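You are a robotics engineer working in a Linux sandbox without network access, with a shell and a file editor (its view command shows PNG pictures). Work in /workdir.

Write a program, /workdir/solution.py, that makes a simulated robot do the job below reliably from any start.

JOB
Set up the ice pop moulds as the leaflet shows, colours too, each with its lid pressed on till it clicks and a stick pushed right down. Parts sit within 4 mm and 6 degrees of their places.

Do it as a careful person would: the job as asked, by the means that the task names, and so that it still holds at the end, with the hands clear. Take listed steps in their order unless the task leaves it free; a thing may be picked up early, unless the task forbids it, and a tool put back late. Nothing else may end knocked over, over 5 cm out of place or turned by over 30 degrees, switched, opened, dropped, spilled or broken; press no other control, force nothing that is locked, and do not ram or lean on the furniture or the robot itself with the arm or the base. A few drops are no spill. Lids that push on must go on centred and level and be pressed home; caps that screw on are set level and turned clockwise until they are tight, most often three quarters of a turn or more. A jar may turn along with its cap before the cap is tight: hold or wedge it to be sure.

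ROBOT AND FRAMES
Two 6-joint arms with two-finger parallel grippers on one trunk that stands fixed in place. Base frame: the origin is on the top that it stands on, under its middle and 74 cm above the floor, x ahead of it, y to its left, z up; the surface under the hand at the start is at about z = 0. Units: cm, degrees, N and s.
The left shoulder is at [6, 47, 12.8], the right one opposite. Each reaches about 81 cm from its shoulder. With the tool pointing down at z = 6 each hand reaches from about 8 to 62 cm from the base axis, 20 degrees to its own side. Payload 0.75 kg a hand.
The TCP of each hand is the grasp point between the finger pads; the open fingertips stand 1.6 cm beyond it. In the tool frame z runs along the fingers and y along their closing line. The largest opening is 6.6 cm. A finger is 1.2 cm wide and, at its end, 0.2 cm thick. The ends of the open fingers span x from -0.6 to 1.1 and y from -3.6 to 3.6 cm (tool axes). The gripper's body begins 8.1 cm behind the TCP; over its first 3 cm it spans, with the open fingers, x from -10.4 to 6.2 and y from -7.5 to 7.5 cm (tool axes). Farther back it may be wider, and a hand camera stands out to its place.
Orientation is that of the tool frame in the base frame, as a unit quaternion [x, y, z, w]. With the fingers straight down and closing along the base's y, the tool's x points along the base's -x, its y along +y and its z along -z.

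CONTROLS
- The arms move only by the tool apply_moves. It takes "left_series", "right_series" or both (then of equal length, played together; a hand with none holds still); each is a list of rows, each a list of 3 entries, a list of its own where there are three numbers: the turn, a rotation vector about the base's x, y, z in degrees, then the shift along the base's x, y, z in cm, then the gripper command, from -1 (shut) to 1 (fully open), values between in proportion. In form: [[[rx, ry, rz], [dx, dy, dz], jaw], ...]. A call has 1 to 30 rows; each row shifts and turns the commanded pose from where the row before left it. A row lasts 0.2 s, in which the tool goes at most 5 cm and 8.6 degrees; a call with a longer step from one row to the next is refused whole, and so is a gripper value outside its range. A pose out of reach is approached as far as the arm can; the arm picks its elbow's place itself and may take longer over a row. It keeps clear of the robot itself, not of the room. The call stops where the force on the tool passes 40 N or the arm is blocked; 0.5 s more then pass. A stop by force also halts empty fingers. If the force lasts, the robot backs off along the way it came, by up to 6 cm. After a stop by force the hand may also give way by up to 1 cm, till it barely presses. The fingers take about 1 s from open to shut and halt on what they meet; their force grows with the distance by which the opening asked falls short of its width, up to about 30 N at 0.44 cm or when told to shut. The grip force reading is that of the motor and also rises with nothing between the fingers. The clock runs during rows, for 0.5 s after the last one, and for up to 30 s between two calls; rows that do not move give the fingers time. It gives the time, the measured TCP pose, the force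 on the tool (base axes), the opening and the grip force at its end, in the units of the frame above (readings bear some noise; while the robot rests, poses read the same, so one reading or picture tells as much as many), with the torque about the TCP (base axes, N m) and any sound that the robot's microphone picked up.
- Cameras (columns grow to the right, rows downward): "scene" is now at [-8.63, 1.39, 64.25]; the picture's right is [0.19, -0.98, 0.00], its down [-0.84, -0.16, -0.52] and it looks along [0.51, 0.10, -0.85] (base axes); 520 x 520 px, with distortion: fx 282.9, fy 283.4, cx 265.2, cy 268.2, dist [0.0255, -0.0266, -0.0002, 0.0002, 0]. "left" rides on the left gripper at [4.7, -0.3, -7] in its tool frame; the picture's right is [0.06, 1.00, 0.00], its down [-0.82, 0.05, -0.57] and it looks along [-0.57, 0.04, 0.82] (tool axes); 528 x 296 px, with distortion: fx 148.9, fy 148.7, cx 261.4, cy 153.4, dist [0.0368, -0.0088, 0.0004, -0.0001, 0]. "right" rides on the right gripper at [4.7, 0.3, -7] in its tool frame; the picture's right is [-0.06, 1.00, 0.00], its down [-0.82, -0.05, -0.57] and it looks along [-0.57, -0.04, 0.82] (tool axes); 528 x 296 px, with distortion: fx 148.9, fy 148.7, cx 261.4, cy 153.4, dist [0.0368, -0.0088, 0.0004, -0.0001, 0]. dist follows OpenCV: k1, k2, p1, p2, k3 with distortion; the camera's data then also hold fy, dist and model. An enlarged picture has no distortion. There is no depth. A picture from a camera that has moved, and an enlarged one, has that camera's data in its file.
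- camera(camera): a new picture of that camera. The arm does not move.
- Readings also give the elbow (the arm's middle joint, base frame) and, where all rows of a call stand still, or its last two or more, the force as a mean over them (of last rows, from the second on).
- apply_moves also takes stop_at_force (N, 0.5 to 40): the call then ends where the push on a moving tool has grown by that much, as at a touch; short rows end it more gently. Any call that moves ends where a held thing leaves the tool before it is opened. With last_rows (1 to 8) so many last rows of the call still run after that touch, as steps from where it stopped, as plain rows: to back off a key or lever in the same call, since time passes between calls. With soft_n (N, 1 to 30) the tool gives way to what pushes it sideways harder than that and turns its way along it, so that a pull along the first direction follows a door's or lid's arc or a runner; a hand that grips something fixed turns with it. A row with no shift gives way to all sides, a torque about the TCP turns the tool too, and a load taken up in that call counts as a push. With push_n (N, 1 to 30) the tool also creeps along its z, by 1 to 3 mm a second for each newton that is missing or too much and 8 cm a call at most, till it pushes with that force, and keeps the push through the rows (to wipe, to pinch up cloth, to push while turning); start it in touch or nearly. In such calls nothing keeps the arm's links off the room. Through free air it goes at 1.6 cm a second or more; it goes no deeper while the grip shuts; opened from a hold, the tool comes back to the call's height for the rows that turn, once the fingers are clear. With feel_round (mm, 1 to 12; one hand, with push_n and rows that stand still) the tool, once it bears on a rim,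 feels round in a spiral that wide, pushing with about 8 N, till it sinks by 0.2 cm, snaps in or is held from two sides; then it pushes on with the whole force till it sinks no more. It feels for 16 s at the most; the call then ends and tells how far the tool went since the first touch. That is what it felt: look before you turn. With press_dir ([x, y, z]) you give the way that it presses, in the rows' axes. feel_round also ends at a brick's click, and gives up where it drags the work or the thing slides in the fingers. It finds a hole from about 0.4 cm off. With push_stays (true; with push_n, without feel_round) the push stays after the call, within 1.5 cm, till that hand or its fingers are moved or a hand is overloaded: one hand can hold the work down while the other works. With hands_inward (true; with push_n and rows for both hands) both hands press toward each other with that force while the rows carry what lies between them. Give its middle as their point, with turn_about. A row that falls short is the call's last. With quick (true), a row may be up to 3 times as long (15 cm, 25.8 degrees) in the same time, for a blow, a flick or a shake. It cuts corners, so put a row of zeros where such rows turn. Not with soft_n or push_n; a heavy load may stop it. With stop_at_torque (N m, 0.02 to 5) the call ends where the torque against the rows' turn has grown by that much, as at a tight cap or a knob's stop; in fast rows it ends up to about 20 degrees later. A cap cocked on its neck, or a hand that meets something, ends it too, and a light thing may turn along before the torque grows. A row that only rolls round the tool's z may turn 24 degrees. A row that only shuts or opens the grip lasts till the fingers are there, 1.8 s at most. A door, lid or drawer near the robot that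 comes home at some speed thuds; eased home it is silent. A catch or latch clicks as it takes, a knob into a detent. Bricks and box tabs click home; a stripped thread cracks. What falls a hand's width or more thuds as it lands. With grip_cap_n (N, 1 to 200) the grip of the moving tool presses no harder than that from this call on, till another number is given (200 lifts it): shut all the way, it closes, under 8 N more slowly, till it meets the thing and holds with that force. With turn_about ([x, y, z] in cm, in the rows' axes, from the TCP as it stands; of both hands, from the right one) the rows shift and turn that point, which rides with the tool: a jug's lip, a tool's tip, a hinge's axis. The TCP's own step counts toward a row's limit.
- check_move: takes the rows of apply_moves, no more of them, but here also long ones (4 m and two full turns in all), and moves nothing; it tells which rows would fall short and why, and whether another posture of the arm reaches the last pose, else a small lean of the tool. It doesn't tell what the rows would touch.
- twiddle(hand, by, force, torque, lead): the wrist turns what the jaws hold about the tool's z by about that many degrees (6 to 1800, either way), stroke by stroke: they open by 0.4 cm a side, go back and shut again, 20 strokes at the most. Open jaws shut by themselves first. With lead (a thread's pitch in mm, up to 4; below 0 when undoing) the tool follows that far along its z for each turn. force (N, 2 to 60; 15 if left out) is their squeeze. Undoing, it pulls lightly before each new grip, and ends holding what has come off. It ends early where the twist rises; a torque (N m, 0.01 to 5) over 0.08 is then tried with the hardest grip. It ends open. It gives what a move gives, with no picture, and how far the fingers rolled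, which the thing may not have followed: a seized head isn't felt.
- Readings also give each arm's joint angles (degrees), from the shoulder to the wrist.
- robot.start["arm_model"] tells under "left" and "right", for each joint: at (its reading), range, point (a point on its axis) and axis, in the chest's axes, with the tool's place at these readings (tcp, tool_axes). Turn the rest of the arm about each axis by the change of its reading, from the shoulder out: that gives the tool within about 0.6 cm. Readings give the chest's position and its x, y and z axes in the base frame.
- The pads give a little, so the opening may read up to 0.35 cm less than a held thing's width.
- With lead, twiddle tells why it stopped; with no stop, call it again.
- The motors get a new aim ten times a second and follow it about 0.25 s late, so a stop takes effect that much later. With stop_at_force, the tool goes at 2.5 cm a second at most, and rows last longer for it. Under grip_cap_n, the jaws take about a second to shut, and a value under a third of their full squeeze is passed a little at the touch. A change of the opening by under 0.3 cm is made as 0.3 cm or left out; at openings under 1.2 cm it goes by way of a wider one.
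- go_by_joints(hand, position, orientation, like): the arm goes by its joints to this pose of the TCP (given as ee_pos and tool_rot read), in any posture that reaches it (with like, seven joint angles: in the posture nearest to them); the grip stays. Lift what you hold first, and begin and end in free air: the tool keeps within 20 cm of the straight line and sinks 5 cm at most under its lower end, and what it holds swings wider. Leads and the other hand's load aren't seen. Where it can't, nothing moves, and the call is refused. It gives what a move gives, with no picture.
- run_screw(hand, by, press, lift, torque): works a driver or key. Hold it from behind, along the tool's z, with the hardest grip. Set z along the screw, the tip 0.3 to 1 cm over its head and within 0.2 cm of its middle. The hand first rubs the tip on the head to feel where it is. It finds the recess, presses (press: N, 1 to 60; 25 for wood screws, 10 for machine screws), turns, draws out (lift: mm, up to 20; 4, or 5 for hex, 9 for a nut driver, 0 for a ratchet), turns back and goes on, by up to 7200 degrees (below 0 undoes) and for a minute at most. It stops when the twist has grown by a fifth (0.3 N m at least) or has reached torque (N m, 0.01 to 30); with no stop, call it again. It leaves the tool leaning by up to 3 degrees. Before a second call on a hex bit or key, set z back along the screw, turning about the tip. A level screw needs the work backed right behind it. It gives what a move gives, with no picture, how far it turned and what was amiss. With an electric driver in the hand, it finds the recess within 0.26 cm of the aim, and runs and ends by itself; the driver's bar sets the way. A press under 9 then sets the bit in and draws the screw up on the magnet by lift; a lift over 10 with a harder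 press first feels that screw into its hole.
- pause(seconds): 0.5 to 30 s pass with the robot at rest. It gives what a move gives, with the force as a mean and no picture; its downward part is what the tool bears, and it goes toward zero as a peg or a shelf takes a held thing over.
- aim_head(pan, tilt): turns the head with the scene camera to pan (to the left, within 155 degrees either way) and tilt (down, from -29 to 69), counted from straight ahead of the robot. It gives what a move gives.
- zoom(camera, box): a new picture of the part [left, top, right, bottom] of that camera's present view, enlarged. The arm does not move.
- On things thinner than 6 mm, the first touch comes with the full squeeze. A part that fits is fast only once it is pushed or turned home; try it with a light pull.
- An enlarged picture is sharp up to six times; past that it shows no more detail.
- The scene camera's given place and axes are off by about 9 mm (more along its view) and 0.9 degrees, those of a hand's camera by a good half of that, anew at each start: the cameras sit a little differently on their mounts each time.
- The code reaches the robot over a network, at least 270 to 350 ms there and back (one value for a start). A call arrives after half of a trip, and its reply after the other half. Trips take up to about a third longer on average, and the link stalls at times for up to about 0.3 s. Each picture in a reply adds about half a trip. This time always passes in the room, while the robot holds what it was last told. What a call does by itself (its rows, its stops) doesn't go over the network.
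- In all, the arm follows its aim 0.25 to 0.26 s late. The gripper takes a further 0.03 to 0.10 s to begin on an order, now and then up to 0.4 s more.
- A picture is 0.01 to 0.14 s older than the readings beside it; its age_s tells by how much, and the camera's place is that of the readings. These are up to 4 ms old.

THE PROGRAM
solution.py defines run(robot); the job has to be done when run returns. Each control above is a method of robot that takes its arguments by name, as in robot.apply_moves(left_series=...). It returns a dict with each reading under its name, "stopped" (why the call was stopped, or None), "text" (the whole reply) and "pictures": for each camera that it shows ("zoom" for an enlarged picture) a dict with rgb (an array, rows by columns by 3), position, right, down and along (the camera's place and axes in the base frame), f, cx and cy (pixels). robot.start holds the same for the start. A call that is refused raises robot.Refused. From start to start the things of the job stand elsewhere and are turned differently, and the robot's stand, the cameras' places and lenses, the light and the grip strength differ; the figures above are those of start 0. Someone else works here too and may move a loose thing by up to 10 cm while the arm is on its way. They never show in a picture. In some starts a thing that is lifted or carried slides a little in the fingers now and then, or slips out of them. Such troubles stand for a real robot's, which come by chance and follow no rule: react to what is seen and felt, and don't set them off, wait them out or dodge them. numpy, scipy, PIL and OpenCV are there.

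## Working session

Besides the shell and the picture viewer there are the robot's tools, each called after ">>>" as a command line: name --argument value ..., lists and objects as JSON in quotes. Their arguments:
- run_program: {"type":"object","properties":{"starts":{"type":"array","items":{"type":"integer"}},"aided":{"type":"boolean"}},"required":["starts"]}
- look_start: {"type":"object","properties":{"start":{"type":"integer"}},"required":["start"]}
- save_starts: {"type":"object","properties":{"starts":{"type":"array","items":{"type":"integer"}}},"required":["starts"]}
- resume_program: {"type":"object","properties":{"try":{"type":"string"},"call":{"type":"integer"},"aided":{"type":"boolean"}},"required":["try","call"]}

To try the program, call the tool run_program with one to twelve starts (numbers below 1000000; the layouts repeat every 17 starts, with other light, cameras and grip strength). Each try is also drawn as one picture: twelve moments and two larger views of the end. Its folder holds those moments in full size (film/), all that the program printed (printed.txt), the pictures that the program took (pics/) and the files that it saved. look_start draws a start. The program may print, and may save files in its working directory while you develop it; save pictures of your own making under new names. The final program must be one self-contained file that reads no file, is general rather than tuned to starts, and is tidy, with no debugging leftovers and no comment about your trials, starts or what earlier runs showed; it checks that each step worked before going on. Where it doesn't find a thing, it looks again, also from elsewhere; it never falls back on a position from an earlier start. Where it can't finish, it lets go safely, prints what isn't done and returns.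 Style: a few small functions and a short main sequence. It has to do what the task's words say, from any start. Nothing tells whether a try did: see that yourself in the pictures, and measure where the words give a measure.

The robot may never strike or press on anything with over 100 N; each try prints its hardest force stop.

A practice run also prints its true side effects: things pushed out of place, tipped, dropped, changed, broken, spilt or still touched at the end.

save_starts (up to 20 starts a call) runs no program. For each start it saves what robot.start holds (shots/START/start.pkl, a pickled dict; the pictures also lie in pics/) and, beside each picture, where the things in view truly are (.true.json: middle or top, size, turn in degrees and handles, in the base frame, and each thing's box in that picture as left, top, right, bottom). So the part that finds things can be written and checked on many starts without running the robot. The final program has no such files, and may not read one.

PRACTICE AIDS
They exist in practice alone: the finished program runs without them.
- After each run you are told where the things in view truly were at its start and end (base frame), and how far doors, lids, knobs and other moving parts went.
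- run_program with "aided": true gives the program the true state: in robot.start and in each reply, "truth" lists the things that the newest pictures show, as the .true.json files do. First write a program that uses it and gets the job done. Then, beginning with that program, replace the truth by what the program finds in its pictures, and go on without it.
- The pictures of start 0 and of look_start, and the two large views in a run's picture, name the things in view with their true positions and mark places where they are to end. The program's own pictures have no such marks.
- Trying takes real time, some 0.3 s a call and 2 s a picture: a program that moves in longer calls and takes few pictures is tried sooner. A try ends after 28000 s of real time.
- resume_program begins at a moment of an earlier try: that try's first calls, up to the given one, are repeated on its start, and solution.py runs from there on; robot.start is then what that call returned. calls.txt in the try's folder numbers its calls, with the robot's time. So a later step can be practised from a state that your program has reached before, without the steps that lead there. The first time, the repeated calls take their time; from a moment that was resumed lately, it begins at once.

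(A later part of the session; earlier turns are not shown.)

```bash
cd /workdir; cat src/f_travel.py src/g_plan.py
```

```text
# ---------------------------------------------------------------- room to move

def balls(arm, q, opening):
    """Centres and radii of balls that fill the hand and the forearm; the fingers come first."""
    y = opening / 2
    rods = [[(0.45 * i, j * (y + 0.25), 1.35, 0.25), (1.2 * i, j * (y + 1.9), -6, 1.9)] for i in (-1, 1) for j in (-1, 1)]
    rods += [[(0, -5.2, -10, 2.9), (0, 5.2, -10, 2.9)], [(0, 0, -11, 3), (-7.3, 0, -11, 3.7)],
             [(2, 0, -9.5, 1.5), (*arm.mount[:3, 3] + [0.3, 0, -0.4], 1.7)], [(0, 0, -12, 3.2), (0, 0, -HAND, 4.5)]]
    _, elbow, wrist, tool = arm.links(q + arm.errors[:6])
    rods.append([(0, 0, -HAND, 5), (*put(inv(tool), elbow[:3, 3]), 4)])
    spheres = np.concatenate([np.linspace(*rod, 7) for rod in rods])
    return put(arm.tool(q), spheres[:, :3]), spheres[:, 3]


def distances(points, obstacles, table=True):
    """How far each point is from the nearest obstacle or the table."""
    nearest = points[:, 2] if table else np.inf
    for part in obstacles:
        local, boxes = put(inv(part.T @ part.shape.frame), points), part.shape.boxes[:, :, None]
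        beyond = np.maximum(boxes[:, 0] - local, local - boxes[:, 1])
        nearest = np.minimum(nearest, (norm(np.maximum(beyond, 0), axis=2) + np.minimum(beyond.max(2), 0)).min(0))
    return nearest


def apart(first, second):
    """The least room between two sets of balls."""
    return (norm(first[0][:, None] - second[0], axis=2) - first[1][:, None] - second[1]).min()


def clearance(cell, arm, path, ignore=(), opening=None, finger_bonus=0.0):
    """The least room round the arm at each posture of the path."""
    centres, radii = zip(*[balls(arm, q, opening or arm.opening) for q in path])
    obstacles = [p for p in cell.parts + cell.fixtures if p not in ignore and p is not arm.held]
    room = distances(np.concatenate(centres), obstacles).reshape(len(path), -1) - radii
    room[:, :28] += finger_bonus
    return room.min(1)


def load_clearance(cell, arm, path):
    """The least room round the held part along the path."""
    if not arm.held:
        return np.full(len(path), np.inf)
    low, high = arm.held.shape.corners.min(0), arm.held.shape.corners.max(0)
    grid = np.stack(np.meshgrid(*[np.linspace(a, b, int((b - a) / 3) + 2) for a, b in zip(low, high)]), -1)
    points = np.concatenate([put(arm.tool(q) @ arm.grip, grid.reshape(-1, 3)) for q in path])
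    obstacles = [p for p in cell.parts + cell.fixtures if p is not arm.held]
    return distances(points, obstacles).reshape(len(path), -1).min(1)


def raised(arm, q, height, out):
    """The posture in which the hand and its load are over the height, and no farther out than given."""
    T = arm.tool(q)
    low = min(T[2, 3] - 2, put(T @ arm.grip, arm.held.shape.corners)[:, 2].min() if arm.held else np.inf)
    radial = (T[:3, 3] - arm.shoulder)[:2]
    inward = -unit(radial) * max(norm(radial) - out, 0)
    return np.clip(arm.solve(shift(*inward, max(height - low, 0)) @ T), *LIMITS)


def leeway(cell, arm, path):
    """By how much the arm and its load keep clearer of everything than is asked along the path, and the least room."""
    room = np.minimum(clearance(cell, arm, path), load_clearance(cell, arm, path))
    if not arm.other.parked:
        other = balls(arm.other, arm.other.q, arm.other.reading("grip_width"))
        room = np.minimum(room, [apart(balls(arm, q, arm.opening), other) for q in path])
    places = np.array([arm.tool(q)[:3, 3] for q in path])
    asked = np.minimum(*[room[end] - 0.2 + 0.3 * norm(places - places[end], axis=1) for end in (0, -1)])
    return (room - np.minimum(asked, 3)).min(), room.min()


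def travel(cell, arm, goal):
    """Takes the arm to the joint angles by the lowest and shortest clear way; the other arm is parked if it is idle."""
    if goal is not PARKED and not arm.other.held:
        park(cell, arm.other)
    start, options = arm.q, []
    for height, out in itertools.product((0, 11, 16, 22, 30), (90, 44, 32)):
        stops = [start, raised(arm, start, height, 90), raised(arm, start, height, out),
                 raised(arm, goal, height, out), raised(arm, goal, height, 90), goal]
        path = [q for a, b in zip(stops, stops[1:]) if abs(a - b).max() > 0.01 for q in between(a, b, 3)] or [goal]
        options.append((*leeway(cell, arm, path), path))
        if options[-1][0] >= 0:
            break
    _, least, path = max(options, key=lambda option: option[0])
    if least < -0.3:
        raise Trouble("no clear way for the arm")
    arm.follow(path[:-1][::2] + [goal])


def park(cell, arm):
    """Takes the arm out of the way; a load stays over the table."""
    if not arm.parked:
        travel(cell, arm, np.r_[10, PARKED[1:]] if arm.held else PARKED)


def pointing(position, yaw, lean=0):
    """A tool pose: fingers down, leaning toward the yaw, with the camera on the near and lower side."""
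    return shift(*position) @ turn("z", yaw) @ turn("y", 180 - lean)


# ---------------------------------------------------------------- first look and calibration

def clear_view(cell):
    """Swings both arms out of the picture, drawn in and high over what is not known yet."""
    for arm in cell.arms:
        folded = np.r_[arm.q[0], PARKED[1:]]
        arm.follow(between(arm.q, folded, 5) + between(folded, PARKED, 6))


def locate_eye(cell, arm, view, spread):
    """The hand camera's pose and its weight, from the parts that it sees; None where they do not fit."""
    marks = [p for p in cell.parts if p.kind in ("holder", "mould", "lid")]
    guesses = np.random.default_rng(0).normal(size=(25 if spread else 4, 6)) * [0, 0, 0, 4, 4, 3] * (spread or 0.5)
    expected = view.T
    for guess in [np.zeros(6), *guesses]:
        view.T = expected @ twist(guess)
        found = fit([view], marks, view.T, [1.5, 1.5, 1.5, 4, 4, 4], (20, 12, 7, 4, 3), cell.parts)
        if found.share > 0.7 and found.count > 120:
            view.T = inv(found.motion) @ view.T
            return view.T, inv(np.linalg.cholesky(found.spread + np.diag([0.05] * 3 + [0.1] * 3) ** 2))


def calibrate(cell, arm):
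    """Finds the arm's errors by looking at the parts from several postures."""
    sightings, views = [], []

    def misfits(errors):
        arm.errors = errors
        return np.concatenate([errors / ERRORS] + [weight @ untwist(inv(T) @ arm.eye(q)) for q, T, weight in sightings])

    for out, waist, yaw, lean in [(40, 55, 0, 0), (40, 55, 60, 0), (44, 50, 0, 30), (44, 50, -55, 20), (40, 45, -70, -15),
                                  (28, 35, 0, -15), (28, 50, 70, 15), (34, 65, 20, 25), (44, 65, -30, 0)]:
        place = put(shift(*arm.shoulder[:2]) @ turn("z", arm.side * waist), [out, 0, 19])
        goal = arm.solve(pointing(place, arm.side * (waist + yaw), lean))
        if clearance(cell, arm, [goal]).min() < 4:
            continue
        travel(cell, arm, goal)
        views.append(arm.look())
        seen = locate_eye(cell, arm, views[-1], not sightings)
        if seen:
            sightings.append((arm.seen_from, *seen))
            arm.errors = least_squares(misfits, arm.errors, loss="soft_l1").x
    print(arm.name, len(sightings), arm.errors, misfits(arm.errors)[18:].std())
    if len(sightings) < 5:
        raise Trouble(f"the {arm.name} hand's camera does not make out the parts")
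    view, fingers = views[0], Part("fingers", "black", arm.tool())
    view.T, view.rgb = arm.eye(), 0.6 * np.median([v.rgb for v in views], axis=0)
    track([view], [fingers], [0.3, 0.3, 0.3, 0.2, 0.2, 0.2])
    arm.fingers = shift(*put(inv(arm.tool()), fingers.T[:3, 3]))
    print("   fingers", arm.fingers[:3, 3])
# ---------------------------------------------------------------- choosing a grasp and a route

Hold = collections.namedtuple("Hold", "height widths spare force lean swing")
HOLDS = {"holder": Hold(0.8, (0.8,), 2.7, 200, 15, 4), "mould": Hold(MOULD - 1.7, (2.6, 4.5), 1.6, 12, 0, 4),
         "lid": Hold(1.35, (1.3, 2.2), 1.6, 200, 0, 1.5), "stick": Hold(STICK - 2.3, (0.2, 1.0), 1.6, 200, 0, 2.5)}
CLASPS = {"holder": [], "mould": [(0, 2.26, 2.2, 0.7), (90, 4.17, 2.2, 0.7)],  # turn, width, height, depth
          "lid": [(90, 4.86, PLUG + 0.1, 0.7), (0, 2.98, PLUG + 0.1, 0.4)],
          "stick": [(way, width, height, 0) for height in (5.2, 2.5, 1) for way, width in ((90, 1.0), (0, 0.2))]}
SEATS = {"holder": ("stand", [shift(z=SHOULDER)], 1.1), "mould": ("holder", [shift(*s, FLOOR - SHOULDER) for s in SLOTS], 4.6),
         "lid": ("mould", [shift(z=6.6)], 0.6), "stick": ("lid", [shift(z=-6.25)], 8.4)}
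HALF_TURNS = [np.eye(4), turn("z", 180)]
Grasp = collections.namedtuple("Grasp", "T width cost")
Plan = collections.namedtuple("Plan", "cost arm part grasp seat clasp meeting step", defaults=[None] * 7)


class Seat(collections.namedtuple("Seat", "support offset depth")):
    """A place at an offset from its support, or on the table, and how far a part goes down into it."""

    @property
    def T(self):
        return self.support.T @ self.offset if self.support else self.offset

    def moved(self, T):
        return self._replace(offset=self.offset @ T)


def seats(cell, kind):
    """The seats that the assembly has for parts of a kind by now."""
    support, offsets, depth = SEATS[kind]
    return [Seat(part, offset, depth) for part in cell.assembly() if part.kind == support for offset in offsets]


def occupant(cell, kind, seat):
    return next((p for p in cell.all(kind, True) if norm(p.T[:3, 3] - seat.T[:3, 3]) < 2), None)


def grasps(kind):
    """The tool's poses in the part's frame by which it can be brought to a seat, the best first."""
    hold, found = HOLDS[kind], []
    offsets = (0, -1.8) if kind == "holder" else (0,)
    leans = range(-45, 46 if kind == "stick" else 61, 5)  # beyond these the hand's camera misses the seat
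    for (across, width), yaw, lean, x in itertools.product(enumerate(hold.widths), (0, 180), leans, offsets):
        sine = np.sin(np.radians(lean))
        T = turn("z", yaw + 90 * across) @ pointing((x + 0.7 * sine, 0, hold.height + 0.7 * abs(sine)), 0, lean)
        cost = across - x + ((lean - hold.lean) / 25) ** 2 + max(-lean, 0) / 15  # leaning back, the fingers hide the part
        found.append(Grasp(T @ shift(z=-TIP), width, cost))
    return sorted(found, key=lambda grasp: grasp.cost)


def clasps(part):
    """The tool's poses in a fallen part's frame by which it can be picked up, to be passed to the other hand."""
    found = []
    for (i, (way, width, height, depth)), yaw, lean in itertools.product(enumerate(CLASPS[part.kind]), (0, 180), range(0, 360, 15)):
        T = turn("z", yaw + way) @ pointing((0, 0, height), 0, lean) @ shift(z=depth - TIP)
        if T[2, 2] > -0.3:
            found.append(Grasp(T, width, 0.4 * i + 6 * (1 + (part.T @ T)[2, 2])))
    return found


def grasp_pose(part, grasp):
    """The tool's pose for taking the part, with the fingertips no lower than the table."""
    T = part.T @ grasp.T
    tips = put(T, list(itertools.product((-0.6, 0.6), (-grasp.width / 2, grasp.width / 2), [TIP])))
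    return shift(z=max(0, 0.1 - tips[:, 2].min())) @ T


def awkwardness(cell, arm, part, T, opening, rise):
    """The cost of a tool pose that is reached from straight above; infinite where it will not do."""
    ends = [T, shift(z=rise) @ T]
    if abs(T[2, 1]) > 0.45 or T[2, 2] > -0.45 or not all(arm.reaches(end) for end in ends):
        return np.inf
    path = [arm.solve(end) for end in ends]
    room = clearance(cell, arm, path, [part], opening, 0.45).min()
    margin = min(np.minimum(q - LIMITS[0], LIMITS[1] - q).min() for q in path)
    stretch = ramp(min(q[2] for q in path), 45, 25)
    return np.inf if room < 0.4 else 1.5 * ramp(room, 1.0, 0.4) + ramp(margin, 12, 0) + stretch


def lift_of(part):
    return max(4, part.depth + 2)


def cost_of_taking(cell, arm, part, grasp):
    """Parts and grasps that have been tried already count against it."""
    cost = grasp.cost + sum((p is part) + (a is arm and gap(g.T, grasp.T)[1] < 12) for a, p, g in cell.tried)
    return cost + awkwardness(cell, arm, part, grasp_pose(part, grasp), grasp.width + HOLDS[part.kind].spare, lift_of(part))


def cost_of_leaving(cell, arm, seat, grasp):
    return awkwardness(cell, arm, None, seat.T @ grasp.T, grasp.width + 1.4, seat.depth + 2)


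def plan(cell, parts, seat, limit=np.inf):
    """The cheapest arm, part, grasp and way round that bring one of the parts to the seat."""
    best = Plan(limit)
    for grasp, arm, flip in itertools.product(grasps(parts[0].kind), cell.arms, HALF_TURNS):
        if grasp.cost >= best.cost:
            break
        leaving = cost_of_leaving(cell, arm, seat.moved(flip), grasp)
        for part in parts if grasp.cost + leaving < best.cost else ():
            cost = leaving + cost_of_taking(cell, arm, part, grasp)
            if cost < best.cost:
                best = Plan(cost, arm, part, grasp, seat.moved(flip))
    return best if best.arm else Plan(np.inf)


def free_spots(cell, part):
    """Seats on the table with room for the part and a hand, those that suit both arms first."""
    points = np.mgrid[12:50:3, -36:37:3, 9:10].reshape(3, -1).T.astype(float)
    others = [p for p in cell.parts + cell.fixtures if p is not part]
    room = distances(points * [1, 1, 0] + [0, 0, 1], others, table=False) - norm(part.shape.corners[:, :2], axis=1).max()
    far = np.max([norm(points - arm.shoulder, axis=1) for arm in cell.arms], axis=0)
    order = np.argsort(far - 2 * np.minimum(room, 5))
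    return [Seat(None, shift(*points[i, :2]) @ turn("z", 90), 0) for i in order if room[i] > 1.5][:12]


def stopovers(cell, part, seat):
    """Where the part can be left on its way to the seat, to be taken anew."""
    if part.kind != "stick":
        return free_spots(cell, part)
    return [s for s in seats(cell, "stick") if s.support is not seat.support and not occupant(cell, "stick", s)]


def route(cell, parts, seat):
    """The first leg of the best way to the seat for one of the standing parts."""
    best, extra = plan(cell, parts, seat), 3 if parts[0].kind == "stick" else 2
    for stop in stopovers(cell, parts[0], seat):
        second = plan(cell, [Part(parts[0].kind, parts[0].colour, stop.T)], seat, best.cost - extra)
        first = plan(cell, parts, stop, best.cost - extra - second.cost) if second.arm else second
        if first.arm:
            best = first._replace(cost=first.cost + second.cost + extra)
    return best


def meeting(cell, taker, part, grasp, clasp):
    """The part's pose at which the other hand best holds it out to the taker, if there is any."""
    giver, hands, a, b = taker.other, (clasp.T, grasp.T), clasp.T[:3, 2], grasp.T[:3, 2]
    level = Rotation.align_vectors([[0, giver.side, 0], [0, 0, -1]], [unit(a - b), a + b + 1e-3], [100, 1])[0]
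    options = []
    for x, y, yaw, tilt, spin in itertools.product((20, 32, 44), (-16, 0, 16), (-25, 0, 25), (-25, 0, 25), range(0, 360, 30)):
        T = shift(x, y, 24) @ turn("z", yaw) @ turn("x", tilt) @ turn("y", spin) @ pose(level.as_matrix())
        T = T @ shift(*-part.shape.middle)
        postures = np.array([arm.solve(T @ hand) for arm, hand in zip((giver, taker), hands)])
        margin = np.minimum(postures - LIMITS[0] - [0, 0, 30, 0, 12, 0], LIMITS[1] - postures).min()
        if margin > 8:
            options.append((abs(postures[:, 3]).max() / 4 - min(margin, 25), T, postures))
    for _, T, (q, r) in sorted(options, key=lambda option: option[0])[:30]:
        room = min(clearance(cell, giver, [q], [part])[0], clearance(cell, taker, [r], [part])[0]) - 4
        if min(room, apart(balls(giver, q, clasp.width), balls(taker, r, grasp.width + HOLDS[part.kind].spare)) - 0.2) > 0:
            return T


def relay(cell, part, seat):
    """A leg in which one hand picks up a fallen part and passes it to the other, the right way up."""
    picks = [(cost_of_taking(cell, arm, part, clasp), arm, clasp) for arm in cell.arms for clasp in clasps(part)]
    picks = sorted((pick for pick in picks if pick[0] < np.inf), key=lambda pick: pick[0])[:12]
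    for (_, giver, clasp), width in itertools.product(picks, HOLDS[part.kind].widths):
        ways = [(grasp, stop.moved(flip)) for stop in [seat] + stopovers(cell, part, seat)
                for grasp in grasps(part.kind) for flip in HALF_TURNS if grasp.cost < 2.7 and grasp.width == width]
        open_ways = (way for way in ways if cost_of_leaving(cell, giver.other, way[1], way[0]) < 1.6)
        for grasp, stop in itertools.islice(open_ways, 4):
            T = meeting(cell, giver.other, part, grasp, clasp)
            if T is not None:
                return Plan(0, giver.other, part, grasp, stop, clasp, T)
    return Plan(np.inf)


def way_out(cell, part):
    """A leg in which shut fingers, pressed on a fallen part, draw it to where there is more room for a hand."""
    others = [p for p in cell.parts + cell.fixtures if p is not part]
    top, options = np.r_[part.middle[:2], corners(part)[:, 2].max()], []
    shoved = part.kind == "stick"  # it clings to the table, so the fingers start behind it
    for step in (put(turn("z", angle), [7, 0, 0]) for angle in range(0, 360, 30) if top[2] < 5):
        room = [distances(corners(part) + k * step, others, table=False).min() for k in (0, 0.3, 0.6, 1)]
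        if min(room) > min(room[0] - 0.2, 0.5) and shoved * abs(step @ part.T[:3, 2]) < 4:
            options.append((0.4 * norm(top + step - [28, 0, 0]) - min(room[-1], 6), step))
    for _, step in sorted(options, key=lambda option: option[0]):
        best = Plan(np.inf)
        for arm, yaw, lean in itertools.product(cell.arms, range(0, 360, 20), range(-30, 61, 15)):
            T = pointing(top - 0.25 * shoved * step, yaw, lean) @ shift(z=-TIP)
            cost = abs(lean) / 20 + sum(awkwardness(cell, arm, part, shift(*k * step) @ T, 0.1, 4) for k in (0, 0.5, 1))
            if cost < best.cost:
                best = Plan(cost, arm, part, Grasp(inv(part.T) @ T, 0, 0), step=step)
        if best.arm:
            return best
    return Plan(np.inf)


def rescue(cell, part, seat):
    """The first leg for a part that is astray."""
    leg = route(cell, [part], seat) if part.stands else Plan(np.inf)
    leg = leg if leg.arm else relay(cell, part, seat)
    if not leg.arm and part.kind == "stick" and not part.stands:  # its two ends are alike
        part.T = part.T @ shift(z=STICK) @ turn("x", 180)
        leg = relay(cell, part, seat)
    return leg if leg.arm else way_out(cell, part)


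def next_leg(cell, parts, seat):
    """Parts that are astray go first, as they may be in the way."""
    standing = [p for p in parts if not p.astray]
    for leg in (rescue(cell, p, seat) for p in parts if p.astray):
        if leg.arm:
            return leg
    leg = route(cell, standing, seat) if standing else Plan(np.inf)
    if not leg.arm:
        raise Trouble(f"no hand can bring a {parts[0]} to its place")
    return leg
```

```bash
cd /workdir; cat src/h_hands.py
```

```text
# ---------------------------------------------------------------- taking and letting go

def regard(cell, arm, views=None):
    """Measures how the held part lies in the fingers; tells whether the pictures show it."""
    part = arm.held
    views = views or [arm.look(corners(part, margin=0.5))]
    tool = arm.tool(arm.seen_from)
    arm.take(part, arm.grasp, arm.grip)
    part.T = tool @ arm.grip
    seen = track(views, [part], [0.3, 0.1, 0.3, 1.3, HOLDS[part.kind].swing, 1], cell.parts, tool)
    seen = seen or track(views, [part], [0.6, 0.15, 0.6, 2, 10, 2], cell.parts, tool, 0.7)
    arm.grip = inv(tool) @ part.T
    return seen


def doubts(arm, part):
    """How far the part may be from where it is thought to be, at a first look and at a second."""
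    if part is arm.other.held:
        return [0.6, 0.6, 0.6, 4, 4, 4], [0.2, 0.2, 0.2, 1.5, 1.5, 1.5]
    if part.astray:
        return [0.3, 0.3, 0.2, 1.5, 1.5, 2], [0.15, 0.15, 0.1, 1, 1, 1]
    if part.kind == "stick":
        return [0.3, 0.3, 0.05, 1.5, 1.5, 2], [0.1, 0.1, 0.05, 0.7, 0.7, 1]
    return [0.6, 0.6, 0.2, 0.5, 0.5, 5], [0.2, 0.2, 0.1, 0.5, 0.5, 2]


def approach(cell, arm, part, grasp):
    """Brings the open fingers round the part, looking at it on the way; tells whether they have got there."""
    def before(distance, aside=0):
        goal = grasp_pose(part, grasp)
        up = part.T[:3, 2] if part is arm.other.held else np.array([0, 0, 1])
        back = goal[:3, 2] / (goal[:3, 2] @ up) if goal[:3, 0] @ up > 0 else up
        return shift(*distance * back) @ goal @ shift(y=aside)

    edge_on = grasp.width < 0.5
    for distance, aside, sigma in zip((4.5, 2.9), (5, 3.5), doubts(arm, part)):
        travel(cell, arm, arm.solve(before(distance, aside * edge_on)))
        view = arm.look(corners(part, margin=3 * sigma[0]))
        if not track([view], [part], sigma, cell.parts, shift(*part.T[:3, 3] if part.stands else part.middle), 0.6):
            return False
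    if edge_on:
        arm.settle(before(3.2), 0.2)
    if not arm.advance(before(0.7), 6, 0.5) and gap(arm.tool(), before(0))[0] > 1.1:
        return False
    arm.settle(before(0), 0.15)
    return gap(arm.tool(), before(0))[0] < 0.5


def pick(cell, arm, part, grasp):
    """Takes the part from where it is, or from the other hand."""
    hold, giver = HOLDS[part.kind], arm.other
    cell.tried.append((arm, part, grasp))
    arm.opening = grasp.width + hold.spare
    if approach(cell, arm, part, grasp):
        if part.kind == "stick" and not part.stands and not giver.held and not arm.feel(arm.tool() @ shift(z=0.7), 3, 0.15):
            arm.ease()
        arm.jaws(0, grip_cap_n=hold.force)
    print("   width", arm.reading("grip_width"), arm.reading("force"), untwist(inv(part.T @ grasp.T) @ arm.tool()))
    if arm.opening or not arm.grips(grasp.width):
        cell.forget(part)
        raise Trouble(f"the fingers did not get hold of the {part}")
    arm.take(part, grasp, inv(arm.tool()) @ part.T)
    part.home = None if giver.held or part.astray or part.kind == "stick" else part.T
    if giver.held:
        release(giver)
        giver.move(giver.tool() @ shift(z=-5))
        park(cell, giver)
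    else:
        arm.rise(lift_of(part))
    part.seat, part.astray, part.depth = None, False, 0


def drag(cell, arm, part, grasp, step):
    """Draws the part over the table; it has to be found anew after that."""
    cell.tried.append((arm, part, grasp))
    arm.opening = 0
    if approach(cell, arm, part, grasp):
        arm.press(3)
        arm.play_rows(arm.rows(arm.line(shift(*step) @ arm.tool(), 0.4)), push_n=3, press_dir=[0, 0, -1])
        arm.ease()
    cell.forget(part)
    arm.rise(3)
    raise Trouble(f"the {part} lay where no hand could get round it")


def release(arm):
    arm.held = None
    arm.jaws(arm.reading("grip_width") + 1.4)


def set_down(cell, arm, spot):
    part = arm.held
    travel(cell, arm, arm.solve(shift(z=3) @ spot @ inv(arm.grip)))
    regard(cell, arm)
    arm.follow(arm.line(shift(z=1.5) @ spot @ inv(arm.grip)))
    arm.feel(shift(z=0.2) @ spot @ inv(arm.grip), 4, 0.3)
    arm.press(2)
    arm.ease()
    release(arm)
    if part.kind == "stick" or not part.stands:
        cell.forget(part)
    part.T = upright(part.T)
    arm.rise(4)


# ---------------------------------------------------------------- seating a part

def register(cell, view, seat):
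    """Fits the assembly to a picture of the surroundings of the seat; tells whether that shows it."""
    return track([view], cell.assembly(), [0.3, 0.3, 0.15, 0.2, 0.2, 0.8], cell.parts, seat.T, 0.45)


def follow_assembly(cell):
    """Finds the stand again, and what is on it, with the arms out of the picture."""
    for arm in cell.arms:
        park(cell, arm)
    cell.scene()
    for mark in cell.all("holder", True) or cell.all("stand"):
        follow_group(cell, mark, cell.assembly(), 42)


def surroundings(seat):
    return put(seat.T, list(itertools.product((-4.5, 4.5), (-4.5, 4.5), [seat.depth])))


def side_view(cell, part, support):
    """An enlarged picture from the scene camera, lined up with the support; none if it does not show both."""
    view, mark = cell.zoom(cell.overview, corners(part, support, margin=1.5)), support.at(support.T)
    if not track([view], [mark], [0.2, 0.2, 0, 0, 0, 0], [p for p in cell.parts if p is not support], least=0.7):
        return []
    view.T = support.T @ inv(mark.T) @ view.T
    found = fit([view], [part], part.T, [0.3, 0.3, 0.3, 2, 2, 0], (20, 10, 4), cell.parts)
    print("   side", round(found.share, 2), round(found.count))
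    return [view] if found.share > 0.6 and found.count > 30 else []


def compare(cell, arm, seat):
    """Measures the held part and its seat, in the same pictures as far as can be; tells whether the seat shows."""
    part = arm.held
    views = [arm.look(corners(part, margin=0.5) if part.kind == "holder" else np.r_[surroundings(seat), corners(part)])]
    if part.kind != "holder" and not register(cell, views[0], seat):
        return False
    if part.kind == "stick":
        track(views, [seat.support], [0.1, 0.1, 0.03, 0.3, 0.3, 1], cell.parts)
        regard(cell, arm, views + side_view(cell, part, seat.support))
    elif part.kind != "mould" and not regard(cell, arm, views):
        raise Trouble(f"the {part} is not in the fingers as it was")
    return True


def over(arm, seat, height):
    """The tool's pose in which the held part is at a height over its seat."""
    return shift(z=height) @ seat.T @ inv(arm.grip)


def offside(part, seat):
    return untwist(inv(seat.T) @ part.T)


def line_up(cell, arm, seat):
    """Brings the held part just over its seat; tells whether the seat is there."""
    if arm.held.kind == "mould":  # it mirrors the holder, so it is measured beside it
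        beside = np.copysign(10, put(inv(seat.support.T), arm.shoulder)[1]) - seat.offset[1, 3]
        travel(cell, arm, arm.solve(shift(*beside * seat.support.T[:3, 1]) @ over(arm, seat, seat.depth + 4.5)))
        if not regard(cell, arm):
            raise Trouble(f"the {arm.held} is not in the fingers as it was")
    travel(cell, arm, arm.solve(over(arm, seat, seat.depth + 2)))
    for height in (1.1, 0.5):
        if not compare(cell, arm, seat):
            return False
        arm.follow(arm.line(over(arm, seat, seat.depth + height), 0.4))
    for _ in range(3):
        if norm(offside(arm.held, seat)[:2]) > 0.13:
            arm.follow(arm.line(over(arm, seat, seat.depth + 0.4), 0.4))
    print("   over", offside(arm.held, seat))
    return True


def slide_in(cell, arm, seat):
    """Lowers a mould or a stick, gently at first; tells whether it has gone down to the bottom."""
    part = arm.held
    steps = [(seat.depth - 1.5, 4, 0.2)] + [(h, 9, 0.5) for h in np.arange(0.3, seat.depth - 2, 2)[::-1]]
    for height, force, step in steps:
        free = arm.feel(over(arm, seat, height), force, step) or offside(part, seat)[2] < 0.6
        free = free or arm.feel(over(arm, seat, height), force, step)
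        print("   down", height, free, offside(part, seat), arm.reading("force"))
        if not free and offside(part, seat)[2] > seat.depth - 1:
            return False
    for force in (2, 6) if part.kind == "mould" else (10, 22):
        arm.press(force, 8)
        if offside(part, seat)[2] < 0.25:
            break
    arm.ease()
    print("   home", offside(part, seat))
    return offside(part, seat)[2] < 0.4


def drop_on_pins(cell, arm, seat):
    arm.feel(over(arm, seat, 0.3), 5, 0.2)
    if offside(arm.held, seat)[2] > 0.55:
        arm.feel_round(6, 6)
    arm.press(3)
    arm.ease()
    print("   home", offside(arm.held, seat))
    return abs(offside(arm.held, seat)[2]) < 0.55


def snap_on(cell, arm, seat):
    cell.heard = ""
    arm.feel(over(arm, seat, 0.1), 5, 0.2)
    for force in (8, 14, 20, 25, 30, 30):
        arm.press(force)
        print("   press", force, offside(arm.held, seat), arm.reading("force"), cell.heard)
        if "snap" in cell.heard or offside(arm.held, seat)[2] > 0.45:
            break
    arm.ease()
    return "snap" in cell.heard


def inspect(cell, arm, part, seat):
    """Whether the part that was let go sits in its seat."""
    if part.kind == "stick":
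        travel(cell, arm, max((arm.solve(arm.tool() @ shift(y=y)) for y in (-4, 4)), key=lambda q: q[2]))
    view = arm.look(None if part.kind == "holder" else np.r_[surroundings(seat), corners(part)])
    if part.kind != "holder" and not register(cell, view, seat):
        return False
    part.T = seat.T
    seen = track([view], [part], [0.2, 0.2, 0.4 if part.kind == "stick" else 0.1, 1, 1, 2], cell.parts, least=0.65)
    seen = seen or track([view], [part], [0.5, 0.5, 0.6, 4, 4, 4], cell.parts)
    error = offside(part, seat)
    print("   inspect", seen, error)
    if part.kind == "lid":  # its click has been heard
        error *= seen and norm(error[:3]) < 0.5
    elif not seen or error[2] > 0.45 or norm(error[:2]) > 1.2 or norm(error[3:]) > (2.5 if part.kind == "holder" else 5):
        return False
    part.T = seat.T @ upright(twist(error))
    if part.kind == "holder":
        seat.support.T = part.T @ inv(seat.offset)
    return True


def seat_part(cell, arm, seat):
    part = arm.held
    put_in = {"holder": drop_on_pins, "mould": slide_in, "lid": snap_on, "stick": slide_in}[part.kind]
    for nudge in [(0, 0), (0, 0), (0.2, 0), (-0.2, 0), (0, 0.15), (0, -0.15)]:
        found = line_up(cell, arm, seat.moved(shift(*nudge)))
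        if found and put_in(cell, arm, seat.moved(shift(*nudge))):
            break
        arm.rise(seat.depth + 2.5 - offside(part, seat)[2])
        if not found or part.kind == "holder":
            follow_assembly(cell)
    else:
        raise Trouble(f"the {part} does not go into its place")
    release(arm)
    cell.forget(part)
    if part.kind == "lid":
        cell.add(part, seat)
    arm.rise(4)
    if not inspect(cell, arm, part, seat):
        raise Trouble(f"the {part} does not sit in its place")
    cell.add(part, seat)


def carry(cell, leg):
    """Moves a part as planned."""
    print("plan", leg.part, leg.arm.name, round(leg.cost, 2), leg.grasp.width, round(leg.grasp.cost, 2), leg.seat and leg.seat.support)
    if leg.step is not None:
        drag(cell, leg.arm, leg.part, leg.grasp, leg.step)
    if leg.clasp:
        giver = leg.arm.other
        print("   clasp", leg.clasp.width, leg.clasp.cost, giver.solve(leg.meeting @ leg.clasp.T), leg.arm.solve(leg.meeting @ leg.grasp.T))
        pick(cell, giver, leg.part, leg.clasp)
        travel(cell, giver, giver.solve(leg.meeting @ leg.clasp.T))
        regard(cell, giver)
    pick(cell, leg.arm, leg.part, leg.grasp)
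    if leg.part.kind == "holder" and not still_there(cell, cell.one("stand")):
        follow_assembly(cell)
    if leg.seat.support:
        seat_part(cell, leg.arm, leg.seat)
    else:
        set_down(cell, leg.arm, leg.seat.T)
```

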